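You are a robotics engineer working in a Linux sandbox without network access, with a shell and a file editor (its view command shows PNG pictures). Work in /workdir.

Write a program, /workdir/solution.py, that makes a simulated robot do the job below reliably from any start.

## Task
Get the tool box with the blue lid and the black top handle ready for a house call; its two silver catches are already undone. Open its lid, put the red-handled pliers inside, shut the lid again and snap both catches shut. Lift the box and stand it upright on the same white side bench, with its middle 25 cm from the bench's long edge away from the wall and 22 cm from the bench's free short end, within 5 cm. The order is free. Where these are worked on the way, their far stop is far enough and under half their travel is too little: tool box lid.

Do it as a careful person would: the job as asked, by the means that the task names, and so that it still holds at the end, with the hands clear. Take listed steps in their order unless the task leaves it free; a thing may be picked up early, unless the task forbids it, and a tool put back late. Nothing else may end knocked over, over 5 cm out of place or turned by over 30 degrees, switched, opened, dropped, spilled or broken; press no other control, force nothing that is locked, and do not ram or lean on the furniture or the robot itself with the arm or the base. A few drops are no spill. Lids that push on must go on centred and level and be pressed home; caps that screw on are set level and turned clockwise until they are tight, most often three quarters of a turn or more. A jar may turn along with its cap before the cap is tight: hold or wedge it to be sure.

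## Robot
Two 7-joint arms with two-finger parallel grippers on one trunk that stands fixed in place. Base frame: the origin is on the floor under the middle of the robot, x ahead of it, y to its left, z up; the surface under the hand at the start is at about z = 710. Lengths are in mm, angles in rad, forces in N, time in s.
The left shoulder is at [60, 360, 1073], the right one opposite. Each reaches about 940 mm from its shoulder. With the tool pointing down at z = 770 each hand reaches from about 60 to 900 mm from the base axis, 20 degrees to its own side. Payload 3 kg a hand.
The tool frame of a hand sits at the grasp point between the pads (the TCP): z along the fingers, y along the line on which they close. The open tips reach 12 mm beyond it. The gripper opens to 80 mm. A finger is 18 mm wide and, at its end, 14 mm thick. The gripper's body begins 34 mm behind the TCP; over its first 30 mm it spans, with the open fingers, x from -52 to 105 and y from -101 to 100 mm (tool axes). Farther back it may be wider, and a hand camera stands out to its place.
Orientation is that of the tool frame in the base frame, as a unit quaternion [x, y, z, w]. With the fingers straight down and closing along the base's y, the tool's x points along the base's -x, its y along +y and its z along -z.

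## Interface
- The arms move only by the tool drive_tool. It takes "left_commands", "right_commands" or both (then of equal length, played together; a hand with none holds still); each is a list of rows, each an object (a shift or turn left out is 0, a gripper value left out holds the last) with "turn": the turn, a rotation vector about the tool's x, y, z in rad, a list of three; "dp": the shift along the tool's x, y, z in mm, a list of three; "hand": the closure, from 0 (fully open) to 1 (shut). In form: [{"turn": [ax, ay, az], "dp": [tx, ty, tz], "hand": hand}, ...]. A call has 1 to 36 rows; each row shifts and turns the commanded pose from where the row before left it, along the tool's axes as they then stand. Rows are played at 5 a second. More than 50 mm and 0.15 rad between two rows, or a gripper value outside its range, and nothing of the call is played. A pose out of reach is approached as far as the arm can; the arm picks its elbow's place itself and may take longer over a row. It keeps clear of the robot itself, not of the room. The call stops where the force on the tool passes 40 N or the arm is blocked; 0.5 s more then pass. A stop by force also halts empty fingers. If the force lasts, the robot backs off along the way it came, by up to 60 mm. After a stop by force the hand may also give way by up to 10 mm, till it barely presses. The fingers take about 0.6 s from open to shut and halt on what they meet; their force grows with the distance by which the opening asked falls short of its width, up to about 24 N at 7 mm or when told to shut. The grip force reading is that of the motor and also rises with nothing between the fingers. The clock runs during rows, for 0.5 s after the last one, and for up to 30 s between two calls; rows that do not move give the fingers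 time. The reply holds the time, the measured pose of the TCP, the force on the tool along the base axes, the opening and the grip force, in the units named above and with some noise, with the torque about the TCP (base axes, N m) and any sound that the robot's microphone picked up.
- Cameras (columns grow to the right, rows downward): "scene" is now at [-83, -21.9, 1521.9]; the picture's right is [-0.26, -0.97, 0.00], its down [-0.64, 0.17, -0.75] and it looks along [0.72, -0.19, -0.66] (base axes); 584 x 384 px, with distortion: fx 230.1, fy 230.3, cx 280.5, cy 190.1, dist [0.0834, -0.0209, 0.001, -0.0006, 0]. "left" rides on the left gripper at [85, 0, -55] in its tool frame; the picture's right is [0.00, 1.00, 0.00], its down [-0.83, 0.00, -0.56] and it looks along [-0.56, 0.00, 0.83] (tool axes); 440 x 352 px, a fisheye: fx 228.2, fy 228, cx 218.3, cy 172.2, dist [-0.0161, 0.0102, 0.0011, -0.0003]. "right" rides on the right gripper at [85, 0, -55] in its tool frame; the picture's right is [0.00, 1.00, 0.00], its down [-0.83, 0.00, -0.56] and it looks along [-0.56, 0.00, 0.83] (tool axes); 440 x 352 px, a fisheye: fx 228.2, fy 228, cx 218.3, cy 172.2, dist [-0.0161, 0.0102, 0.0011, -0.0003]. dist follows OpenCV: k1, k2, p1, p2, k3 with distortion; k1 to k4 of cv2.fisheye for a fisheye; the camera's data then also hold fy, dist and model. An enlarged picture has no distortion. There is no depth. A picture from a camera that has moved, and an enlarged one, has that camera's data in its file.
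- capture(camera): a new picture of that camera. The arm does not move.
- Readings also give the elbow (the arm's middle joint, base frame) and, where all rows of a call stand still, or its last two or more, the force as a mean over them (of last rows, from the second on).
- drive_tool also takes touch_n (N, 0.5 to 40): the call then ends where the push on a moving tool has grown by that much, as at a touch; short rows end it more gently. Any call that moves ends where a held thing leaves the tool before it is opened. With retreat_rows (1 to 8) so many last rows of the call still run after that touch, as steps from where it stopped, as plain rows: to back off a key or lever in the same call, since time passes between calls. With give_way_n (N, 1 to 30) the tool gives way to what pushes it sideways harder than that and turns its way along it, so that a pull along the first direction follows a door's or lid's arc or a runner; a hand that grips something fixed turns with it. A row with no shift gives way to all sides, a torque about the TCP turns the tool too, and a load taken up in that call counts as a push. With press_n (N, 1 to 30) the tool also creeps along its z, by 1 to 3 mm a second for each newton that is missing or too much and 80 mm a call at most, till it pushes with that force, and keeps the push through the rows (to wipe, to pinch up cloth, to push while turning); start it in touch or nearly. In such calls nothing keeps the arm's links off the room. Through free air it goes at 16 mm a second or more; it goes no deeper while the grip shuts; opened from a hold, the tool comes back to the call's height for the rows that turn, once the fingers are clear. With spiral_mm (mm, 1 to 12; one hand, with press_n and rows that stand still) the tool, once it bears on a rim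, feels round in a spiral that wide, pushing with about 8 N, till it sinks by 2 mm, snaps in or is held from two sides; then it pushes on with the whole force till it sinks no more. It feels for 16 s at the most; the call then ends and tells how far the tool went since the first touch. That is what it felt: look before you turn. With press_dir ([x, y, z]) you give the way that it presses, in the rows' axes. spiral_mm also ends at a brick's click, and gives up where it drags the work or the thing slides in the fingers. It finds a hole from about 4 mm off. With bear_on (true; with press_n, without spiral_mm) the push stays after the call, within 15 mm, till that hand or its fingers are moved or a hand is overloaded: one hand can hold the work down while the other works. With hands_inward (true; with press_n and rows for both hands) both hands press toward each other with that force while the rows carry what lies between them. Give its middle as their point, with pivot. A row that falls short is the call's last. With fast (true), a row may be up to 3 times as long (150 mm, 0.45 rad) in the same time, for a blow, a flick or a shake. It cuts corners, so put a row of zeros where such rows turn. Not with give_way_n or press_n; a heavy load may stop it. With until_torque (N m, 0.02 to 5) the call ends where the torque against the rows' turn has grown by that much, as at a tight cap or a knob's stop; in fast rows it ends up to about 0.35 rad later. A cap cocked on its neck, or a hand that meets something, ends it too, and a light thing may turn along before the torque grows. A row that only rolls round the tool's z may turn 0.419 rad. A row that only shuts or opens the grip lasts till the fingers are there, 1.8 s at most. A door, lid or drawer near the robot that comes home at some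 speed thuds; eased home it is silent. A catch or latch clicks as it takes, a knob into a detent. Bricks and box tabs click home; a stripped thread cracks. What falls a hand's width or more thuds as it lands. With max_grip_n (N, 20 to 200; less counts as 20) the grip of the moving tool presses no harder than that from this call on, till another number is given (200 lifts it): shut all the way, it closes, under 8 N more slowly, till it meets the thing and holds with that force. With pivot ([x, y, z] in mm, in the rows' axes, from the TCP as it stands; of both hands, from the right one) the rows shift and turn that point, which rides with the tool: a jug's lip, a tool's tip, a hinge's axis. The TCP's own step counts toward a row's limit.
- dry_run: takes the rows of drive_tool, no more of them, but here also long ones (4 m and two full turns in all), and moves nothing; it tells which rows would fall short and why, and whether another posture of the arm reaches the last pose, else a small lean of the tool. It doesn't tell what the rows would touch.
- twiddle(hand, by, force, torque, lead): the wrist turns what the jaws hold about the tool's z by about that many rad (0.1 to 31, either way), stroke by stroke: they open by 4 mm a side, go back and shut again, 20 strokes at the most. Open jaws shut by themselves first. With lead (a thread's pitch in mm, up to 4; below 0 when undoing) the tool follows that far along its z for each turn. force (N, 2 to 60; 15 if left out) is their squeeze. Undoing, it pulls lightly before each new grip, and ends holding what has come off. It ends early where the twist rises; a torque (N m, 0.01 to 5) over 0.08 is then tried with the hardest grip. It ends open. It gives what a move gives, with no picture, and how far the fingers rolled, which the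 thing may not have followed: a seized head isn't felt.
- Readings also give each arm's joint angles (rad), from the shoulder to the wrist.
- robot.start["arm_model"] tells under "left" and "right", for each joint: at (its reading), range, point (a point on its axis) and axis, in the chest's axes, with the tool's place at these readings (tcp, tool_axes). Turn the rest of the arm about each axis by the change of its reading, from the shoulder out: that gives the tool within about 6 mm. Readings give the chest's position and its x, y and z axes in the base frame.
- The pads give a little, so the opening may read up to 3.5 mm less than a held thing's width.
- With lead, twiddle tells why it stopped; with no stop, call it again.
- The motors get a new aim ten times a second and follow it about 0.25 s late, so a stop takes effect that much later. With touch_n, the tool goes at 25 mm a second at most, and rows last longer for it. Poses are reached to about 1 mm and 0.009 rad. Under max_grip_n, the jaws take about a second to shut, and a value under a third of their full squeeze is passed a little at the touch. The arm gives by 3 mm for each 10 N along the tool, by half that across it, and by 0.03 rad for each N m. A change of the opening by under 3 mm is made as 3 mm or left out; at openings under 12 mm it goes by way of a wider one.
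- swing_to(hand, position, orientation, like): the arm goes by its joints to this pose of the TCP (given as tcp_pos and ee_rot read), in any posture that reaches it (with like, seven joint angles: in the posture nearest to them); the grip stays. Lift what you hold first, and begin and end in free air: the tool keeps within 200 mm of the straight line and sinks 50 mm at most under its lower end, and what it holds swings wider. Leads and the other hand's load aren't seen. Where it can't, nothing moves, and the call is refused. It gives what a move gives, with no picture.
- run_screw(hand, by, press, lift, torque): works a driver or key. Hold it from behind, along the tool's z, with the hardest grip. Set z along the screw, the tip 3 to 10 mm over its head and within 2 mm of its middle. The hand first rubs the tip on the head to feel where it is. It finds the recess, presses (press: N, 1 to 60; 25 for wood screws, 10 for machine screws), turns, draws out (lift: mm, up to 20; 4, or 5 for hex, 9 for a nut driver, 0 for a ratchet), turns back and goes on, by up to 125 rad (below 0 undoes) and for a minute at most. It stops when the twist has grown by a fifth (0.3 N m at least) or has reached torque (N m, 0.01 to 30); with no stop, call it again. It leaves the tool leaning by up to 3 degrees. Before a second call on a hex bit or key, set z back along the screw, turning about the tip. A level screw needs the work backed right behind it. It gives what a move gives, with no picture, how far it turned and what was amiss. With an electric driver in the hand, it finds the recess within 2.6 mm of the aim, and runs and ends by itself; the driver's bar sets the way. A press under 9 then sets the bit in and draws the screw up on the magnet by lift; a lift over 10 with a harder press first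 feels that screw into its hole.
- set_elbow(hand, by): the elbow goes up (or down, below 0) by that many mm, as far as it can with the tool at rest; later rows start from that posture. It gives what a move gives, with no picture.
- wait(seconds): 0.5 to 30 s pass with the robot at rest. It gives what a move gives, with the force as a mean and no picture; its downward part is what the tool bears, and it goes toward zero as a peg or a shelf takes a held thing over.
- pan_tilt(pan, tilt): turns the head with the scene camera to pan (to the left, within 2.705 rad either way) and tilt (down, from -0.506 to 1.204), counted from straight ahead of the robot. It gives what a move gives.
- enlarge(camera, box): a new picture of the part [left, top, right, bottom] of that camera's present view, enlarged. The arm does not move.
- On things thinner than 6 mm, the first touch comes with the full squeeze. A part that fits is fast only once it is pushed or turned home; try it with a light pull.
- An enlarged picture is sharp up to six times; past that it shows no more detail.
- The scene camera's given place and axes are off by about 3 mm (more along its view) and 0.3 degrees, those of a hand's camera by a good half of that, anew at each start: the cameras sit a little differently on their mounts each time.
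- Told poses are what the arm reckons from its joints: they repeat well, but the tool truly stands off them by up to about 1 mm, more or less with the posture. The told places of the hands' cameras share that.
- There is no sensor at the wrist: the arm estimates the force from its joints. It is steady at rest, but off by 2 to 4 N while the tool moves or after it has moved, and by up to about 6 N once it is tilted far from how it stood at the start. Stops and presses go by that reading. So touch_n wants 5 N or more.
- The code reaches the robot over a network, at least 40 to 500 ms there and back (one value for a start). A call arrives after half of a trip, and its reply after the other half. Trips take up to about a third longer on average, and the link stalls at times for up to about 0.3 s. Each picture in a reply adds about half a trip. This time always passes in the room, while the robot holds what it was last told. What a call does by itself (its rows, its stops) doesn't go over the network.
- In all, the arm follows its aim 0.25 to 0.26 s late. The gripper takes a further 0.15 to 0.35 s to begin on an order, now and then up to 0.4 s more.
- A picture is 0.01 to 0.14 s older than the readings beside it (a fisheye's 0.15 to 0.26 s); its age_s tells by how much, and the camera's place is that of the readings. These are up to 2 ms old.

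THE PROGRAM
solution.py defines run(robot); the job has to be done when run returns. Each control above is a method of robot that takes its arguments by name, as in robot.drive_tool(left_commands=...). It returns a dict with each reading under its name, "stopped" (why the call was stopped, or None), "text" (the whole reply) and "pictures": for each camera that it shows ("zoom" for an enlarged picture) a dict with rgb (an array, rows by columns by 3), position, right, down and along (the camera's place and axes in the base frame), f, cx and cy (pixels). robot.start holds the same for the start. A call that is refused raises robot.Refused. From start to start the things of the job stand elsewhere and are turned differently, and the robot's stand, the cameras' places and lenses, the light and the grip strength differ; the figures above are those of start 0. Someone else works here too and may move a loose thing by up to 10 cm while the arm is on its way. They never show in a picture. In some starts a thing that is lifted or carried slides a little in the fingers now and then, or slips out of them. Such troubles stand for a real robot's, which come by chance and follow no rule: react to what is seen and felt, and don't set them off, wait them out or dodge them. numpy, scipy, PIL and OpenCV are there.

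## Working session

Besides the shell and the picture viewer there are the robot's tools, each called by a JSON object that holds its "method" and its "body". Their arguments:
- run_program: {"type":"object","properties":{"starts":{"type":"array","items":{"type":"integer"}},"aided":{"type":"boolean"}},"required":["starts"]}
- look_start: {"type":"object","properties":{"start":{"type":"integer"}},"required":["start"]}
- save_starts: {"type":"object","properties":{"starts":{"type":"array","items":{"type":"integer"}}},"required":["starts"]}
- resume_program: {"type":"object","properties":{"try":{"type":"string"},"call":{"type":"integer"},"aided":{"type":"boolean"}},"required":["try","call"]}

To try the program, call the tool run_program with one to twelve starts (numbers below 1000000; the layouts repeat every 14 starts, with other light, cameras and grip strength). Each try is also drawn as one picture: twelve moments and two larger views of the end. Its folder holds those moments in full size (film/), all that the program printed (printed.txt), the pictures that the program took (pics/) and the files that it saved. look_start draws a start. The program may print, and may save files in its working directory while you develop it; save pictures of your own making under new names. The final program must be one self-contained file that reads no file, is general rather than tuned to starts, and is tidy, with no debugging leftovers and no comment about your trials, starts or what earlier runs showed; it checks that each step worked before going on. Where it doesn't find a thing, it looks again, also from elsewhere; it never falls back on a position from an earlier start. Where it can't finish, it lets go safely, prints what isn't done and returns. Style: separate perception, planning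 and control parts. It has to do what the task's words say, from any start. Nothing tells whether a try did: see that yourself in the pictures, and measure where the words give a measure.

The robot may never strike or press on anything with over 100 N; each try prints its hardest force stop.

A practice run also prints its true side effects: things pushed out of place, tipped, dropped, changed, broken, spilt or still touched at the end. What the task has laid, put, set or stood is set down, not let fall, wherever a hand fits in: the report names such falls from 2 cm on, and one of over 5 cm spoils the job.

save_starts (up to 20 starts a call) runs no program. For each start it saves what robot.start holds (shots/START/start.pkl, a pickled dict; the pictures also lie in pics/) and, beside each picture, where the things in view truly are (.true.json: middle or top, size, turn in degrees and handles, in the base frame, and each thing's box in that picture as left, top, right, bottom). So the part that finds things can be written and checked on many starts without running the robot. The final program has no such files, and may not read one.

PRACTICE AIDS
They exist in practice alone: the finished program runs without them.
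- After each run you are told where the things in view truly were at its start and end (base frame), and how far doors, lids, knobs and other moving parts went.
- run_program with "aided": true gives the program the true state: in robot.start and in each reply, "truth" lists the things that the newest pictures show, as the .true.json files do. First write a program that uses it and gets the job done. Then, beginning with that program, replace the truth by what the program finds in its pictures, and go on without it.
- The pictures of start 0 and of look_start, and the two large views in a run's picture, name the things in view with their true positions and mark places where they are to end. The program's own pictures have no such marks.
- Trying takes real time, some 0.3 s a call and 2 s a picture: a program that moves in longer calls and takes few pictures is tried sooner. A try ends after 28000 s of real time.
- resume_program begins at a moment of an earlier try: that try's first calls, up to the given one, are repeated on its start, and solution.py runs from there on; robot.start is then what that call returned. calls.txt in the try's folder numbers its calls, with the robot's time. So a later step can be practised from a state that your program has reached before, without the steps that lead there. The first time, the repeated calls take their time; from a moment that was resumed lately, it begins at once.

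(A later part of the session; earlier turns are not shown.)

```bash
cd /workdir && ls && ls src dev tmp | head -100 && wc -l src/*.py && cat src/a_geom.py
```

```text
dev
pics
runs
shots
solution.py
src
start0
tmp
dev:
base.py
dbg.py
e1.py
e10.py
e11.py
e2.py
e3.py
e4.py
e5.py
e6.py
e7.py
e8.py
e9.py
lib.py
mont.py
x1.py
x2.py
x3.py
x4.py
x5.py

src:
a_geom.py
b_perc.py
c_plan.py
c_ways.py
d_ctrl.py

tmp:
a.png
m0.png
m1.png
m2.png
m3.png
meas.py
meas2.py
ns.py
ortho.py
ov.py
t1.py
t2.py
t3.py
t4.py
t5.py
t6.py
t7.py
t8.py
v.png
  158 src/a_geom.py
  411 src/b_perc.py
  245 src/c_plan.py
  163 src/c_ways.py
   81 src/d_ctrl.py
 1058 total
"""Put the pliers into the tool box, shut and latch it, and carry it to its place on the bench.

Lengths are in mm and poses are 4 x 4 matrices in the base frame. The bench's frame has its origin
on the free corner of the top, x along the long edge and y along the short end, toward the wall.
The box's frame has its origin under the box's middle, with x toward the catches.
"""
import itertools
from dataclasses import dataclass, replace

import cv2
import numpy as np
from scipy.ndimage import map_coordinates
from scipy.optimize import least_squares
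from scipy.spatial.transform import Rotation

# ------------------------------------------------------------------------------------------------
# The job and the sizes of the things
# ------------------------------------------------------------------------------------------------
GOAL = np.array([220.0, 250.0])             # from the short end, from the long edge
BENCH_Z, BENCH_DEPTH, BENCH_SLAB = 710.0, 800.0, 25.0
WALL_Y = BENCH_DEPTH + 10

HALF_DEPTH, HALF_LENGTH, FLOOR_Z, RIM_Z, LID_Z = 100.0, 200.0, 3.0, 123.5, 173.0
HINGE, LID_OPEN = np.array([-102.0, 0.0, 124.0]), 105.0
TAB, TAB_WIDTH = np.array([112.0, 0.0, 127.5]), 70.0
BAR_Z, BAR_WIDTH, BAR_HALF_LENGTH = 200.0, 18.0, 72.0
CATCH_PIVOT, CATCH_WIDTH, CATCH_OPEN = np.array([106.0, 112.0, 92.0]), 36.0, 90.0
SIDES = (-1, 1)

# Spheres that make up the pliers, which lie along x with the head first: x, y, z, radius.
ALONG_HANDLE = np.linspace(-9, 81, 46)
PLIERS_HANDLES = np.vstack([np.column_stack([
    ALONG_HANDLE, side * np.interp(ALONG_HANDLE, (-9, 3, 23, 43), (15.3, 16.6, 19.4, 20.7)),
    np.full(46, 8.0), np.interp(ALONG_HANDLE, (-7, 3, 23), (7.8, 7.0, 6.3))]) for side in SIDES])
PLIERS_BULK = np.vstack([PLIERS_HANDLES[::9], [(-80, 0, 8, 7), (-62, 0, 8, 12), (-42, 0, 8, 12)]])
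PLIERS_WIDTH = 54.0

HANDS = ("left", "right")
TIP = 13.0                                  # how far the fingertips reach beyond the TCP
FULL_GAP = 80.0


class Failed(Exception):
    """A step could not be done."""


# ------------------------------------------------------------------------------------------------
# Geometry
# ------------------------------------------------------------------------------------------------
def shift(x=0.0, y=0.0, z=0.0):
    pose = np.eye(4)
    pose[:3, 3] = x, y, z
    return pose


def turn(axis, degrees):
    pose = np.eye(4)
    i, j = {"x": (1, 2), "y": (2, 0), "z": (0, 1)}[axis]
    pose[i, i] = pose[j, j] = np.cos(np.radians(degrees))
    pose[j, i] = np.sin(np.radians(degrees))
    pose[i, j] = -pose[j, i]
    return pose


def flat_pose(x, y, degrees):
    """A frame that lies on the bench top."""
    return shift(x, y, BENCH_Z) @ turn("z", degrees)


def heading(pose):
    return np.degrees(np.arctan2(pose[1, 0], pose[0, 0]))


def inverse(pose):
    return np.linalg.inv(pose)


def apply(pose, points):
    return np.asarray(points, float) @ pose[:3, :3].T + pose[:3, 3]


def raised(pose, height):
    return shift(z=height) @ pose


def distance(a, b):
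    return np.linalg.norm(a[:3, 3] - b[:3, 3])


def rotation_between(a, b):
    """The rotation vector, in a's axes, that turns pose a into pose b."""
    return Rotation.from_matrix(a[:3, :3].T @ b[:3, :3]).as_rotvec()


def densify(poses, step, angle):
    """The poses with others in between, no more than step mm and angle rad apart."""
    dense = [poses[0]]
    for a, b in zip(poses, poses[1:]):
        spin = rotation_between(a, b)
        count = max(1, int(np.ceil(max(distance(a, b) / step, np.linalg.norm(spin) / angle))))
        for part in np.arange(1, count + 1) / count:
            pose = shift(*((1 - part) * a[:3, 3] + part * b[:3, 3]))
            pose[:3, :3] = a[:3, :3] @ Rotation.from_rotvec(part * spin).as_matrix()
            dense.append(pose)
    return dense


def lid_pose(angle):
    """Takes points of the shut lid to where they are at that opening, in the box's frame."""
    return shift(*HINGE) @ turn("y", -angle) @ shift(*-HINGE)


def catch_pose(side, angle):
    """A catch's frame in the box's frame: at its pivot, with z along the plate when shut."""
    return shift(*CATCH_PIVOT * (1, side, 1)) @ turn("y", angle)


@dataclass
class Scene:
    """What is known about the things."""
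    bench: np.ndarray
    free_length: float                      # of the bench, from its short end to the clutter
    box: np.ndarray
    lid: float = 0.0
    catches: tuple = (CATCH_OPEN, CATCH_OPEN)
    pliers: np.ndarray = None               # under their middle, x toward the handles
    load: np.ndarray = None                 # the pliers' pose in the tool's frame, while held

    def catch(self, side):
        return self.catches[SIDES.index(side)]

    def with_catch(self, side, angle):
        return replace(self, catches=tuple(angle if each == side else self.catch(each) for each in SIDES))


def block(frame, low, high):
    """A cuboid between two corners in a frame, as the pose of its middle and its half sizes."""
    low, high = np.array(low, float), np.array(high, float)
    return frame @ shift(*(low + high) / 2), np.abs(high - low) / 2


def box_parts(scene):
    """The tool box as a list of (colour, block), its body first."""
    x, y, lid = HALF_DEPTH, HALF_LENGTH, scene.box @ lid_pose(scene.lid)
    parts = [("dark", block(scene.box, (-x, -y, 0), (x, y, RIM_Z))),
             ("blue", block(lid, (-x, -y, RIM_Z), (x, y, LID_Z))),
             ("blue", block(lid, (x, -149, 124), (108, 149, 131))),
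             ("blue", block(lid, (108, -TAB_WIDTH / 2, 124), (116, TAB_WIDTH / 2, 131))),
             ("dark", block(lid, (-9, -BAR_HALF_LENGTH, BAR_Z - 4), (9, BAR_HALF_LENGTH, BAR_Z + 4)))]
    for side in SIDES:
        catch = scene.box @ catch_pose(side, scene.catch(side))
        parts += [("dark", block(lid, (-8.5, side * 61, LID_Z), (8.5, side * 71, BAR_Z - 4))),
                  ("silver", block(catch, (6, -18, 0), (9, 18, 43))),
                  ("silver", block(catch, (-1, -18, 40), (6, 18, 43))),
                  ("silver", block(catch, (9, -10, 40), (22, 10, 43)))]
    return parts
```

```bash
cd /workdir && cat src/b_perc.py
```

```text
# ------------------------------------------------------------------------------------------------
# Perception
# ------------------------------------------------------------------------------------------------
def blueness(rgb):
    return (rgb[..., 2] - rgb[..., 0]) / (rgb.sum(axis=-1) + 30)


def redness(rgb):
    red, green, blue = np.moveaxis(rgb, -1, 0)
    return (red - green - np.maximum(green - blue, 0)) / (red + green + blue + 30)


BLUE, RED = 0.075, 0.18


def white_balance(picture):
    """Gains that take a camera's colour cast out of the walls and other pale things."""
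    rgb = picture["rgb"].reshape(-1, 3).astype(float)
    pale = np.median(rgb[(rgb.min(axis=1) > np.median(rgb.min(axis=1))) & (rgb.max(axis=1) < 250)], axis=0)
    return pale.mean() / pale


class View:
    """A picture with its camera, and the blocks of the robot that stand in front of the things."""

    def __init__(self, picture, gains, screens=()):
        self.rgb = (picture["rgb"] * gains).astype(np.float32)
        self.size = np.array(self.rgb.shape[1::-1])
        self.origin = np.array(picture["position"], float)
        self.axes = np.array([picture[axis] for axis in ("right", "down", "along")], float)
        self.focal = np.array([picture["f"], picture.get("fy", picture["f"])], float)
        self.centre = np.array([picture["cx"], picture["cy"]]) - 0.5        # pixels count from their middles
        self.fisheye = picture.get("model") == "fisheye"
        self.dist = np.array(picture.get("dist", np.zeros(5)), float)
        self.screens = list(screens)

    def project(self, points):
        x, y, z = np.moveaxis((points - self.origin) @ self.axes.T, -1, 0)
        if self.fisheye:
            radius = np.hypot(x, y) + 1e-9
            angle = np.minimum(np.arctan2(radius, z), 1.6)
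            scale = angle * np.polyval([*self.dist[::-1], 1], angle ** 2) / radius
            x, y = x * scale, y * scale
        else:
            z = np.maximum(z, np.hypot(x, y) / 2 + 1e-9)
            x, y = x / z, y / z
            k1, k2, p1, p2, k3 = self.dist
            r2 = x * x + y * y
            scale = np.polyval([k3, k2, k1, 1], r2) + 2 * p1 * y + 2 * p2 * x
            x, y = x * scale + p2 * r2, y * scale + p1 * r2
        return np.stack([x, y], axis=-1) * self.focal + self.centre

    def rays(self, pixels):
        flat = ((pixels - self.centre) / self.focal).reshape(-1, 2)
        if self.fisheye:
            angle = radius = np.linalg.norm(flat, axis=1) + 1e-9
            for _ in range(6):
                angle = radius / np.polyval([*self.dist[::-1], 1], np.minimum(angle, 1.6) ** 2)
            rays = np.column_stack([flat * (np.sin(angle) / radius)[:, None], np.cos(angle)])
        else:
            flat = cv2.undistortPoints(flat[:, None], np.eye(3), self.dist)[:, 0]
            rays = np.column_stack([flat, np.ones(len(flat))])
        rays = rays @ self.axes
        return (rays / np.linalg.norm(rays, axis=1, keepdims=True)).reshape(*pixels.shape[:-1], 3)

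    def on_level(self, pixels, height):
        """Where the pixels' rays meet a level plane that high over the bench."""
        rays = self.rays(pixels)
        return self.origin + rays * (BENCH_Z + height - self.origin[2]) / np.minimum(rays[..., 2:], -1e-3)

    def shows(self, pixels, border=3):
        inside = ((pixels > border) & (pixels < self.size - 1 - border)).all(axis=-1)
        if self.fisheye:
            inside &= np.linalg.norm(pixels - self.centre, axis=-1) < 0.555 * self.size[0] - border
        return inside

    def colours(self, pixels):
        where = [pixels[..., 1], pixels[..., 0]]
        return np.stack([map_coordinates(self.rgb[..., i], where, order=1, mode="nearest") for i in range(3)], -1)

    def first_hits(self, rays, blocks):
        """For each ray, the index of the first block that it meets, or -1, and the distance."""
        index, depth = np.full(rays.shape[:-1], -1), np.full(rays.shape[:-1], np.inf)
        for i, (pose, half) in enumerate(blocks):
            eye, way = (self.origin - pose[:3, 3]) @ pose[:3, :3], rays @ pose[:3, :3] + 1e-12
            low, high = (-half - eye) / way, (half - eye) / way
            enter, leave = np.minimum(low, high).max(axis=-1), np.maximum(low, high).min(axis=-1)
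            hit = (0 < enter) & (enter < leave) & (enter < depth)
            index[hit], depth[hit] = i, enter[hit]
        return index, depth

    def frame_round(self, points):
        """The part of the picture to enlarge so that it holds the points."""
        pixels = self.project(points)
        low, high = pixels.min(axis=0), pixels.max(axis=0)
        half = self.size / 2 * np.clip(((high - low + 20) / self.size).max(), 1 / 6, 1)
        middle = np.clip((low + high) / 2, half, self.size - half)
        return [int(value) for value in (*(middle - half), *(middle + half))]


def hand_screens(tool, gap):
    """A hand's body and fingers, as its own camera has them in view."""
    return [block(tool, (-30, -105, -100), (26, 105, -33))] + [
        block(tool, (-12, side * (gap / 2 - 1), low), (12, side * (gap / 2 + width), high))
        for side in SIDES for low, high, width in ((-34, -6, 29), (-6, TIP + 2, 20))]


def corners(part):
    pose, half = part
    return apply(pose, half * np.array(list(itertools.product(SIDES, repeat=3))))


def blobs(mask, smallest):
    """The connected parts of a mask as arrays of pixels, the largest first."""
    count, labels, stats, _ = cv2.connectedComponentsWithStats(mask.astype(np.uint8))
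    order = sorted(range(1, count), key=lambda i: -stats[i, cv2.CC_STAT_AREA])
    return [np.argwhere(labels == i)[:, ::-1] for i in order if stats[i, cv2.CC_STAT_AREA] >= smallest]


# ---- The bench
def top_view(view, frame, xs, ys):
    """The points of a grid in a frame's plane, indexed by x and y, and their colours."""
    points = apply(frame, np.stack(np.meshgrid(xs, ys, [0.0], indexing="ij"), axis=-1)[:, :, 0])
    pixels = view.project(points)
    return points, view.colours(pixels) * view.shows(pixels)[..., None]


def paleness(rgb):
    """High on the bench top, low on the brown floor and on dark things."""
    return np.maximum(rgb[..., 1] - 2.5 * np.maximum(rgb[..., 0] - rgb[..., 1], 0), 0)


def find_bench(view, box):
    """The bench's frame, from the pale square corner that has the box within it; or None."""
    step, length = 4.0, 90
    grid = np.arange(-1000, 400, step)
    reach = int(BENCH_DEPTH / step)

    def best_corner(angle):
        frame = flat_pose(*box[:2, 3], angle)
        pale = paleness(top_view(view, raised(frame, -BENCH_SLAB / 2), grid, grid)[1])
        pale = np.minimum(pale / (np.percentile(pale[170:330, 170:330], 85) + 1), 0.8)
        edges = []
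        for image in (pale, pale.T):
            step_up = np.zeros_like(image)
            step_up[2:-2] = image[3:-1] + image[4:] - image[1:-3] - image[:-4]
            sums = np.cumsum(step_up, axis=1)
            edges.append(np.maximum(np.roll(sums, -length, axis=1) - sums, 0) / (2 * length))
        score = np.sqrt(edges[0] * edges[1].T)[:240, 240 - reach + 15:240]
        i, j = np.unravel_index(score.argmax(), score.shape)
        return score[i, j], angle, frame @ shift(grid[i], grid[j + 240 - reach + 15])

    outward = np.degrees(np.arctan2(box[1, 3], box[0, 3]))
    best = max((best_corner(outward + angle) for angle in range(-120, 30, 3)), key=lambda found: found[0])
    best = max((best_corner(best[1] + angle) for angle in np.arange(-2.5, 2.6, 0.5)), key=lambda found: found[0])
    return best[2] if best[0] > 0.25 else None


def find_free_length(view, scene):
    """How far from its short end the bench is bare of dark things other than the box."""
    xs, ys = np.arange(30, 900, 3.0), np.arange(40, BENCH_DEPTH - 40, 3.0)
    points, colours = top_view(view, scene.bench, xs, ys)
    shade = [(pose, half + 12) for _, (pose, half) in box_parts(scene)]
    seen = view.first_hits(points - view.origin, shade)[0] < 0
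    bright = colours.max(axis=-1)
    dark = seen & (bright < 0.42 * np.median(bright[:100][seen[:100]])) & (redness(colours) < RED / 2)
    dark = cv2.morphologyEx(dark.astype(np.uint8), cv2.MORPH_OPEN, np.ones((14, 5), np.uint8))
    rows = np.flatnonzero(dark.any(axis=1))
    return xs[rows[0]] if len(rows) else xs[-1]


# ---- The box
def guess_box(view, lids, headings):
    """The box's pose and lid angle whose lid best covers a blue patch, or None."""
    blue = cv2.morphologyEx((blueness(cv2.blur(view.rgb, (3, 3))) > BLUE).astype(np.uint8),
                            cv2.MORPH_CLOSE, np.ones((5, 5), np.uint8))
    best, least = None, 0.3
    for patch in blobs(blue, 300)[:4]:
        hull = cv2.convexHull(patch.astype(np.float32))[:, 0]
        for lid, angle in itertools.product(lids, headings):
            part = block(turn("z", angle) @ lid_pose(lid), (-HALF_DEPTH, -HALF_LENGTH, RIM_Z),
                         (HALF_DEPTH, HALF_LENGTH, LID_Z))
            aim = view.on_level((hull.min(axis=0) + hull.max(axis=0)) / 2, part[0][2, 3])
            place = aim - part[0][:3, 3]
            for _ in range(3):
                outline = cv2.convexHull(view.project(corners(part) + place).astype(np.float32))[:, 0]
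                place += aim - view.on_level((outline.min(axis=0) + outline.max(axis=0)) / 2, part[0][2, 3])
            common = cv2.intersectConvexConvex(hull, outline)[0]
            misfit = 1 - common / (cv2.contourArea(hull) + cv2.contourArea(outline) - common)
            if misfit < least and np.hypot(*place[:2]) < 1300:
                best, least = (flat_pose(*place[:2], angle), lid), misfit
    return best


def outline_samples(view, scene, colours):
    """Points on the box's edges where one of the colours is seen to end.

    Gives each point's part, its place on that part, its normal in the picture, pointing out of
    the colour, and the colours on its inner and its outer side.
    """
    parts = box_parts(scene)
    owner, local, onward = [], [], []
    for i, (_, (_, half)) in enumerate(parts):
        for axis, (a, b) in itertools.product(range(3), itertools.product(SIDES, repeat=2)):
            spacing = 7.0 if i < 4 else 2.5
            count = int(2 * half[axis] / spacing)
            for along in (np.arange(count) + 0.5) / max(count, 1) * 2 - 1:
                owner.append(i)
                local.append(half * np.roll((along, a, b), axis))
                onward.append(np.eye(3)[axis])
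    owner, local = np.array(owner), np.array(local)
    points = part_points(parts, owner, local)
    pixels = view.project(points)
    tangent = view.project(part_points(parts, owner, local + onward)) - pixels
    normal = tangent[:, ::-1] * (1, -1) / (np.linalg.norm(tangent, axis=1, keepdims=True) + 1e-9)
    names = np.array([name for name, _ in parts] + ["robot"] * len(view.screens) + ["room"])
    blocks = [part for _, part in parts] + view.screens
    across = pixels[:, None] + normal[:, None] * np.array([-2.5, -0.4, 0.4, 2.5])[:, None]
    seen = names[view.first_hits(view.rays(across), blocks)[0]]
    depth = view.first_hits(points - view.origin, [(pose, half - 0.2) for pose, half in blocks])[1]
    good = ((depth > 1) & view.shows(pixels, 5) & (seen != "robot").all(axis=1)
            & (seen[:, 0] == seen[:, 1]) & (seen[:, 1] != seen[:, 2]) & (seen[:, 2] == seen[:, 3])
            & np.isin(np.array([name for name, _ in parts])[owner], colours))
    rank = {"blue": 0, "silver": 1, "dark": 2, "room": 3, "robot": 4}
    flip = np.array([rank[a] > rank[b] for a, b in seen[:, 1:3]])
    normal[flip], seen[flip] = -normal[flip], seen[flip, ::-1]
    return owner[good], local[good], normal[good], seen[good, 1], seen[good, 2]


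def part_points(parts, owner, local):
    poses = np.array([pose for _, (pose, _) in parts])[owner]
    return np.einsum("nij,nj->ni", poses[:, :3, :3], local) + poses[:, :3, 3]


def find_edges(view, pixels, normal, inner, outer, reach):
    """How far along its normal each expected edge lies, and which ones were found."""
    steps = np.arange(-reach - 2, reach + 2.1, 0.5)
    line = pixels[:, None] + normal[:, None] * steps[:, None]
    beside = normal[:, None, ::-1] * (1, -1)
    rgb = sum(view.colours(line + beside * offset) for offset in (-1, 0, 1)) / 3
    inside, outside = rgb[:, :-8], rgb[:, 8:]
    slope = np.linalg.norm(rgb[:, 5:-3] - rgb[:, 3:-5], axis=-1)
    ratio = (outside.sum(axis=-1) + 15) / (inside.sum(axis=-1) + 15)
    fits = np.select(
        [(inner == "blue")[:, None], (inner == "dark")[:, None], (outer == "dark")[:, None]],
        [(blueness(inside) > BLUE) & (blueness(outside) < 0.6 * blueness(inside)),
         (ratio > 1.4) & (blueness(inside) < BLUE), ratio < 0.8], False)
    fits &= view.shows(line[:, 4:-4])
    steps = steps[4:-4]
    best = np.argmax(fits * np.sqrt(slope) / (1 + (steps / reach) ** 2), axis=1)
    rows = np.arange(len(best))
    before, peak, after = (slope[rows, np.clip(best + i, 0, len(steps) - 1)] for i in (-1, 0, 1))
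    fine = np.clip(0.25 * (after - before) / np.maximum(2 * peak - before - after, 1e-6), -0.5, 0.5)
    return steps[best] + fine, fits[rows, best]


def fit_outline(view, vary, spread, colours, reaches):
    """Fits the scene that vary() makes of some numbers, each about its spread, to the picture.

    Gives the numbers and the share of the outline that was found where it should be.
    """
    numbers, share = np.zeros(len(spread)), 0.0
    for reach in reaches:
        owner, local, normal, inner, outer = outline_samples(view, vary(numbers), colours)
        if len(owner) < 15:
            return numbers, 0.0
        pixels = view.project(part_points(box_parts(vary(numbers)), owner, local))
        offset, found = find_edges(view, pixels, normal, inner, outer, reach)
        edges = pixels + normal * offset[:, None]

        def misses(numbers):
            placed = view.project(part_points(box_parts(vary(numbers)), owner, local))
            return np.sum((placed - edges) * normal, axis=1)[found]

        def residuals(numbers):
            miss, scale = misses(numbers), max(reach / 5, 0.7)
            robust = np.sign(miss) * np.sqrt(np.log1p((miss / scale) ** 2)) * scale
            return np.r_[robust * np.sqrt(60 / len(owner)), numbers / spread]

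        numbers = least_squares(residuals, numbers, x_scale=spread, diff_step=None, max_nfev=15).x
        sure = (inner == "blue") | (inner == "silver") & (outer == "dark")
        share = np.sum((np.abs(misses(numbers)) < 1.5)[sure[found]]) / max(sure.sum(), 15)
    return numbers, share


def fit_box(view, scene, reach=24):
    """The scene with the box and, if it is open, its lid as the picture has them; or None."""
    def vary(numbers):
        x, y, z, angle, lid = numbers
        return replace(scene, box=scene.box @ shift(x, y, z) @ turn("z", angle),
                       lid=scene.lid and scene.lid + lid)

    numbers, share = fit_outline(view, vary, np.array([15, 15, 2, 4, 10]), ("blue", "dark"),
                                 (reach, reach / 2, 5, 3))
    fit_box.last = numbers, share
    return vary(numbers * (1, 1, 0, 1, 1)) if share > 0.6 and abs(numbers[2]) < 8 else None


def front_contrast(view, box):
    """How much brighter the places of the open catches are than the side of the box beside them."""
    def brightness(y):
        spots = [(x, side * y + aside, 87) for x in (114, 120) for side in SIDES for aside in (-8, 0, 8)]
        return view.colours(view.project(apply(box, spots))).mean()
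    return brightness(CATCH_PIVOT[1]) / (min(brightness(CATCH_PIVOT[1] + step) for step in (-50, 50)) + 5)


def fit_box_either_way(view, scene):
    """Like fit_box, for a shut box of which it isn't known which side has the catches."""
    near, far = sorted((scene.box, scene.box @ turn("z", 180)),
                       key=lambda pose: pose[:3, 0] @ (pose[:3, 3] - view.origin))
    facing_us = fit_box(view, replace(scene, box=near))
    if facing_us and front_contrast(view, facing_us.box) > 1.3:
        return facing_us
    return fit_box(view, replace(scene, box=far))


def fit_catch(view, scene, side):
    """The angle at which a catch is seen, or None."""
    def fit(angle):
        numbers, share = fit_outline(view, lambda numbers: scene.with_catch(side, angle + numbers[0]),
                                     np.array([20.0]), ("silver",), (8, 4))
        return share, angle + numbers[0]
    share, angle = max(fit(angle) for angle in (2, 12, 25, 40, 56, 72, 88))
    return angle if share > 0.4 else None


# ---- The pliers
def red_outline(view, allowed):
    """Rays along the edge of the red patches that allowed() takes, from their pixels."""
    red = redness(cv2.GaussianBlur(view.rgb, (0, 0), 0.7)) > RED
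    mask = np.zeros(red.shape, np.uint8)
    for patch in blobs(red, 12):
        if allowed(patch):
            mask[patch[:, 1], patch[:, 0]] = 1
    rows, columns = np.argwhere(mask[:, 1:] != mask[:, :-1]), np.argwhere(mask[1:] != mask[:-1])
    pixels = np.vstack([rows[:, ::-1] + (0.5, 0), columns[:, ::-1] + (0, 0.5)])
    pixels = pixels[view.shows(pixels)][::1 + len(pixels) // 400]
    if len(pixels) < 30:
        return None
    rays = view.rays(pixels)
    return rays[view.first_hits(rays, view.screens)[0] < 0]


def fit_handles(view, rays, vary, spread):
    """Fits the pliers' pose that vary() makes of some numbers to the red outline.

    Gives the pose and how well it fits, from 0 to 1.
    """
    def misses(numbers):
        centres = apply(vary(numbers), PLIERS_HANDLES[:, :3]) - view.origin
        squared = np.sum(centres ** 2, axis=1) - (rays @ centres.T) ** 2
        return (np.sqrt(np.maximum(squared, 0)) - PLIERS_HANDLES[:, 3]).min(axis=1)

    numbers = np.zeros(len(spread))
    for scale in (6.0, 1.0):
        numbers = least_squares(lambda numbers: np.r_[misses(numbers), numbers / spread], numbers,
                                loss="cauchy", f_scale=scale, x_scale=spread, max_nfev=30).x
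    pose = vary(numbers)
    centres = apply(pose, PLIERS_HANDLES[:, :3])
    pixels = view.project(centres)
    seen = view.shows(pixels) & (view.first_hits(centres - view.origin, view.screens)[1] > 1)
    covered = np.sum(redness(view.colours(pixels[seen])) > RED) / max(seen.sum(), 15)
    return pose, covered * np.mean(1 / (1 + (misses(numbers) / 2) ** 2))


def red_spots(view, scene):
    """Places on the free part of the bench that are red, the largest first."""
    xs, ys = np.arange(8, scene.free_length - 10, 3.0), np.arange(8, BENCH_DEPTH - 8, 3.0)
    points, colours = top_view(view, raised(scene.bench, 8), xs, ys)
    red = cv2.morphologyEx((redness(colours) > RED / 2).astype(np.uint8), cv2.MORPH_CLOSE, np.ones((13, 13)))
    return [points[patch[:, 1], patch[:, 0]].mean(axis=0) for patch in blobs(red, 25)]


def find_pliers(view, spot, within, height=0.0):
    """The pose of the pliers where they lie near a spot, that high over the bench; or None."""
    def lies_near(patch):
        places = view.on_level(patch.astype(float), height + 8)
        extent = np.ptp(places, axis=0).max()
        return np.linalg.norm(places.mean(axis=0)[:2] - spot[:2]) < within and 15 < extent < 150

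    rays = red_outline(view, lies_near)
    if rays is None or len(rays) < 30:
        return None
    places = (view.origin + rays * (BENCH_Z + height + 8 - view.origin[2]) / rays[:, 2:])[:, :2]
    middle = np.median(places, axis=0)
    x, y = np.linalg.svd(places - middle, full_matrices=False)[2][0]
    fits = []
    for angle in np.degrees(np.arctan2(y, x)) + np.arange(0, 360, 90):
        guess = flat_pose(*middle, angle) @ shift(-36, 0, height)
        fits.append(fit_handles(view, rays, lambda numbers: guess @ shift(*numbers[:3]) @ turn("z", numbers[3]),
                                np.array([50, 50, 0.5, 45])))
    pose, quality = max(fits, key=lambda fit: fit[1])
    find_pliers.last = sorted(round(fit[1], 2) for fit in fits)
    return flat_pose(*pose[:2, 3], heading(pose)) @ shift(z=height) if quality > 0.55 else None


def find_held_pliers(view, tool, load):
    """The pliers' pose in the tool's frame, starting from how they were taken; or None."""
    rays = red_outline(view, lambda patch: len(patch) > 250)
    if rays is None or len(rays) < 30:
        return None

    def vary(numbers):
        x, y, z, droop, swivel = numbers
        return tool @ shift(x, y, z) @ turn("y", droop) @ turn("z", swivel) @ load

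    pose, quality = fit_handles(view, rays, vary, np.array([10, 2, 4, 15, 3]))
    find_held_pliers.last = quality
    return inverse(tool) @ pose if quality > 0.5 else None
```

```bash
cd /workdir && cat src/c_plan.py
```

```text
# ------------------------------------------------------------------------------------------------
# Planning: the arms and the room
# ------------------------------------------------------------------------------------------------
class Arm:
    """Kinematics and bulk of one arm. All methods take many postures at once."""

    def __init__(self, model, chest):
        self.rest = np.array(model["at"])
        self.low, self.high = np.array(model["range"]).T
        self.points = np.array(model["point"]) + chest
        self.axes = np.array(model["axis"])
        self.axes /= np.linalg.norm(self.axes, axis=1, keepdims=True)
        self.skew = np.array([np.cross(np.eye(3), axis) for axis in self.axes])
        self.tool = shift(*np.array(model["tcp"]) + chest)
        self.tool[:3, :3] = Rotation.from_matrix(np.array(model["tool_axes"]).T).as_matrix()

    def forward(self, q):
        """The tool's pose, and a point and the axis of each joint."""
        change = (np.atleast_2d(q) - self.rest)[..., None, None]
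        spins = np.eye(3) + np.sin(change) * self.skew + (1 - np.cos(change)) * (self.skew @ self.skew)
        count = len(spins)
        link = np.tile(np.eye(4), (count, 1, 1))
        points, axes = np.empty((count, 7, 3)), np.empty((count, 7, 3))
        for i in range(7):
            points[:, i] = link[:, :3, :3] @ self.points[i] + link[:, :3, 3]
            axes[:, i] = link[:, :3, :3] @ self.axes[i]
            link[:, :3, :3] = link[:, :3, :3] @ spins[:, i]
            link[:, :3, 3] = points[:, i] - link[:, :3, :3] @ self.points[i]
        return link @ self.tool, points, axes

    def solve(self, q, pose, rounds):
        """Moves postures to a pose by the least joint motion, as the robot does; tells which arrive."""
        lever = 200.0
        for _ in range(rounds + 1):
            tool, points, axes = self.forward(q)
            spin = Rotation.from_matrix(pose[:3, :3] @ tool[:, :3, :3].transpose(0, 2, 1)).as_rotvec()
            error = np.hstack([pose[:3, 3] - tool[:, :3, 3], lever * spin])
            arrived = np.linalg.norm(error, axis=1) < 1.5
            if arrived.all():
                break
            columns = np.dstack([np.cross(axes, tool[:, None, :3, 3] - points), lever * axes])
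            normal = columns.transpose(0, 2, 1) @ columns + 20 * np.eye(6)
            step = (columns @ np.linalg.solve(normal, error[..., None]))[..., 0]
            step *= np.minimum(1, 0.4 / (np.abs(step).max(axis=1, keepdims=True) + 1e-9))
            q = np.clip(q + step, self.low, self.high)
        return q, arrived

    def slack(self, q):
        """How far, in rad, postures are from a joint's stop and from a straight or folded elbow."""
        stops = np.minimum(q - self.low, self.high - q).min(axis=-1)
        return np.minimum(stops, np.minimum(q[..., 3] - 0.6, 2.95 - q[..., 3]))

    def spheres(self, q):
        """Centres and radii of spheres that cover the arm and the hand's body, without the fingers."""
        tool, points, axes = self.forward(q)
        shoulder, bend, elbow, wrist, flange = (points[:, i] for i in (1, 2, 3, 5, 6))
        back = -tool[:, :3, 2]
        forearm = axes[:, 4] * np.sign(np.sum(axes[:, 4] * (wrist - elbow), axis=1))[:, None]
        top = flange + 107 * back
        across = -np.sign(self.points[0, 1]) * axes[:, 5]
        parts = [(shoulder, 125), ((shoulder + bend) / 2, 75), (0.2 * shoulder + 0.8 * bend, 70),
                 (elbow + 50 * axes[:, 3], 65), (elbow - 50 * axes[:, 3], 65),
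                 (wrist - 300 * forearm, 68), (wrist - 220 * forearm, 62),
                 (wrist - 140 * forearm + 60 * across, 52), (wrist - 70 * forearm + 82 * across, 42),
                 (wrist + 75 * across, 56), (wrist, 56),
                 (top + 45 * back, 52), (top - 20 * back, 52), (flange + 30 * back, 56)]
        links = np.stack([centre for centre, _ in parts], axis=1)
        hand = HAND_SPHERES[:, :3] @ tool[:, :3, :3].transpose(0, 2, 1) + tool[:, None, :3, 3]
        radii = np.r_[[radius for _, radius in parts], HAND_SPHERES[:, 3]]
        return np.concatenate([links, hand], axis=1), radii


# The hand's body and its camera in the tool's frame: x, y, z, radius.
HAND_SPHERES = np.array(
    [(0, y, -57, 24) for y in (-78, -52, -26, 0, 26, 52, 78)]
    + [(0, y, -80, 30) for y in (-72, -36, 0, 36, 72)]
    + [(x, y, -46, 12) for x in (-12, 12) for y in (-89, 89)]
    + [(-34, 0, -62, 18), (48, 0, -72, 18)]
    + [(88, y, z, 17) for y in (-8, 8) for z in (-51, -72)], float)
UPPER_ARM_SPHERES = 9                       # those that may lie near the arm's own base


def gap_to_blocks(points, blocks):
    """The signed distance from points to the nearest block."""
    nearest = np.full(points.shape[:-1], np.inf)
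    for pose, half in blocks:
        outside = np.abs((points - pose[:3, 3]) @ pose[:3, :3]) - half
        gap = np.linalg.norm(np.maximum(outside, 0), axis=-1) + np.minimum(outside.max(axis=-1), 0)
        nearest = np.minimum(nearest, gap)
    return nearest


def room_blocks(scene):
    """The bench, the wall, the space over the clutter, and the robot's trunk."""
    far = 2500
    return [block(scene.bench, (0, 0, -BENCH_Z), (far, BENCH_DEPTH, 0)),
            block(scene.bench, (-far, WALL_Y, -BENCH_Z), (far, far, far)),
            block(scene.bench, (scene.free_length, -far, -BENCH_Z), (far, far, far)),
            block(np.eye(4), (-200, -480, 0), (170, 480, 745)),
            block(np.eye(4), (-250, -110, 0), (-10, 110, 1620))]


def box_blocks(scene):
    """The tool box; with its lid open it is hollow."""
    blocks = [part for _, part in box_parts(scene)]
    if scene.lid < 75:
        return blocks
    x, y = HALF_DEPTH, HALF_LENGTH
    for side in SIDES:
        blocks += [block(scene.box, (side * x, -y, 0), (side * (x - 3), y, RIM_Z)),
                   block(scene.box, (-x, side * y, 0), (x, side * (y - 3), RIM_Z))]
    return blocks[1:]


@dataclass
class Plan:
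    """A way for one tool, with the postures that the arm takes along it."""
    hand: str
    option: object
    postures: np.ndarray
    cost: float


class Planner:
    """Finds postures and ways that keep the arms within reach and clear of everything."""

    def __init__(self, start):
        chest = np.array(start["chest position"])
        self.arms = {hand: Arm(start["arm_model"][hand], chest) for hand in HANDS}
        self.random = np.random.default_rng(0)
        self.parked = {}
        for hand, arm in self.arms.items():
            place = arm.points[0] + (270, 90 * np.sign(arm.points[0, 1]), 130)
            q = self.postures_at(hand, shift(*place) @ turn("y", 180))
            self.parked[hand] = q[np.abs(q - NEUTRAL_POSTURE).sum(axis=1).argmin()]

    def gaps(self, hand, q, scene, other):
        """For each posture, the least gap to the room and the robot, and that to the box."""
        arm = self.arms[hand]
        centres, radii = arm.spheres(q)
        room = gap_to_blocks(centres[:, 1:], room_blocks(scene)) - radii[1:]
        column = block(shift(*arm.points[0]), (-80, -80, -340), (80, 80, 70))
        own = gap_to_blocks(centres[:, UPPER_ARM_SPHERES:], [column]) - radii[UPPER_ARM_SPHERES:]
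        links = len(radii) - len(HAND_SPHERES) - 1
        room[:, links:] += 15
        wide = np.minimum(room.min(axis=1), own.min(axis=1) - 20)
        if other is not None:
            others, other_radii = self.arms[other_hand(hand)].spheres(other)
            between = np.linalg.norm(centres[:, :, None] - others[0], axis=-1) - radii[:, None] - other_radii
            wide = np.minimum(wide, between.min(axis=(1, 2)) - 20)
        if scene.load is not None:
            tool = arm.forward(q)[0] @ scene.load
            load = PLIERS_BULK[:, :3] @ tool[:, :3, :3].transpose(0, 2, 1) + tool[:, None, :3, 3]
            centres, radii = np.concatenate([centres, load], axis=1), np.r_[radii, PLIERS_BULK[:, 3]]
        near = gap_to_blocks(centres, box_blocks(scene) + room_blocks(scene)[1:3]) - radii
        return np.minimum(wide, near[:, :links + 1].min(axis=1) + 10), near.min(axis=1)

    def postures_at(self, hand, pose):
        """Distinct postures that reach a pose, the elbow at various heights."""
        arm = self.arms[hand]
        x, y = pose[:2, 3] - arm.points[0, :2]
        aim = np.arctan2(y, x) * arm.axes[0, 2]
        seeds = np.array([(aim + swivel, 0.5, -swivel, 1.8, forearm, 0.9, roll) for swivel, forearm, roll
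                          in itertools.product((-1.2, -0.6, 0, 0.6, 1.2), (-1.6, 0, 1.6), (-2.6, -0.8, 1.0))])
        q, arrived = arm.solve(seeds, pose, 25)
        q = q[arrived]
        return q[np.unique(np.round(q / 0.25), axis=0, return_index=True)[1]]

    def follow(self, hand, way, other, starts=None, option=None):
        """The best plan along a way of (pose, scene) pairs, or None."""
        arm = self.arms[hand]
        q = self.postures_at(hand, way[0][0]) if starts is None else np.atleast_2d(starts)
        trail, least = np.empty((len(q), 0, 7)), np.full((len(q), 3), np.inf)
        for (before, _), (after, scene) in zip(way[:1] + way, way):
            if not len(q):
                return None
            good, first = np.ones(len(q), bool), trail.shape[1]
            for pose in densify([before, after], 35, 0.15)[1:]:
                moved, arrived = arm.solve(q, pose, 4)
                good &= arrived & (np.abs(moved - q).max(axis=1) < 0.5)
                q = moved
                trail = np.concatenate([trail, q[:, None]], axis=1)
            part = trail[:, first:].reshape(-1, 7)
            margins = np.column_stack([arm.slack(part), *self.gaps(hand, part, scene, other)])
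            least = np.minimum(least, margins.reshape(len(q), -1, 3).min(axis=1))
            good &= (least > (0.06, 12, 2)).all(axis=1)
            q, trail, least = q[good], trail[good], least[good]
        if not len(q):
            return None
        wanting = np.maximum(0, 1 - least / (0.45, 70, 15))
        elbow_drop = np.maximum(0, arm.points[0, 2] + 150 - arm.forward(trail[:, 0])[1][:, 3, 2])
        cost = (wanting ** 2 @ (4, 3, 3) + elbow_drop / 400
                + 0.1 * np.abs(trail[:, 0] - NEUTRAL_POSTURE).sum(axis=1))
        best = np.argmin(cost)
        return Plan(hand, option, trail[best], cost[best])

    def choose(self, make_way, scene, options):
        """The best plan for either hand, while the other is parked; early options are preferred."""
        best = None
        for rank, option in enumerate(options):
            if best and best.cost < EASY_COST + RANK_COST * rank:
                break
            way = make_way(scene, option)
            for hand in HANDS:
                plan = self.follow(hand, way, self.parked[other_hand(hand)], option=option)
                if plan:
                    plan.cost += RANK_COST * rank
                    best = plan if not best or plan.cost < best.cost else best
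        return best

    def is_clear(self, hand, a, b, scene, other, margin):
        """Whether the straight swing between two postures keeps clear, fingers included."""
        arm = self.arms[hand]
        q = np.linspace(a, b, 2 + int(np.abs(b - a).max() / 0.04))
        wide, near = self.gaps(hand, q, scene, other)
        tool = arm.forward(q)[0]
        tips = np.array([(0, -45, 0), (0, 45, 0)]) @ tool[:, :3, :3].transpose(0, 2, 1) + tool[:, None, :3, 3]
        fingers = gap_to_blocks(tips, room_blocks(scene) + box_blocks(scene)).min(axis=1) - 15
        gap = np.minimum(wide, np.minimum(near, fingers))
        return gap.min() >= min(margin, gap[0] - 1, gap[-1] - 1)

    def swing(self, hand, a, b, scene, other):
        """Postures to swing through on the way from a to b, or None."""
        arm = self.arms[hand]
        for margin in (45, 25):
            if self.is_clear(hand, a, b, scene, other, margin):
                return [b]
            for spread in np.linspace(0.2, 1.0, 150):
                middle = a + (b - a) * self.random.uniform(0.2, 0.8, 7) + self.random.normal(0, spread / 2, 7)
                if (arm.slack(middle) > 0.1
                        and min(gap[0] for gap in self.gaps(hand, middle, scene, other)) > margin + 30
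                        and self.is_clear(hand, a, middle, scene, other, margin)
                        and self.is_clear(hand, middle, b, scene, other, margin)):
                    return [middle, b]
        return None


NEUTRAL_POSTURE = np.array([0.2, 0.2, 0.0, 1.9, 0.0, 1.0, -0.4])
EASY_COST, RANK_COST = 0.5, 0.03


def other_hand(hand):
    return HANDS[hand == HANDS[0]]
```

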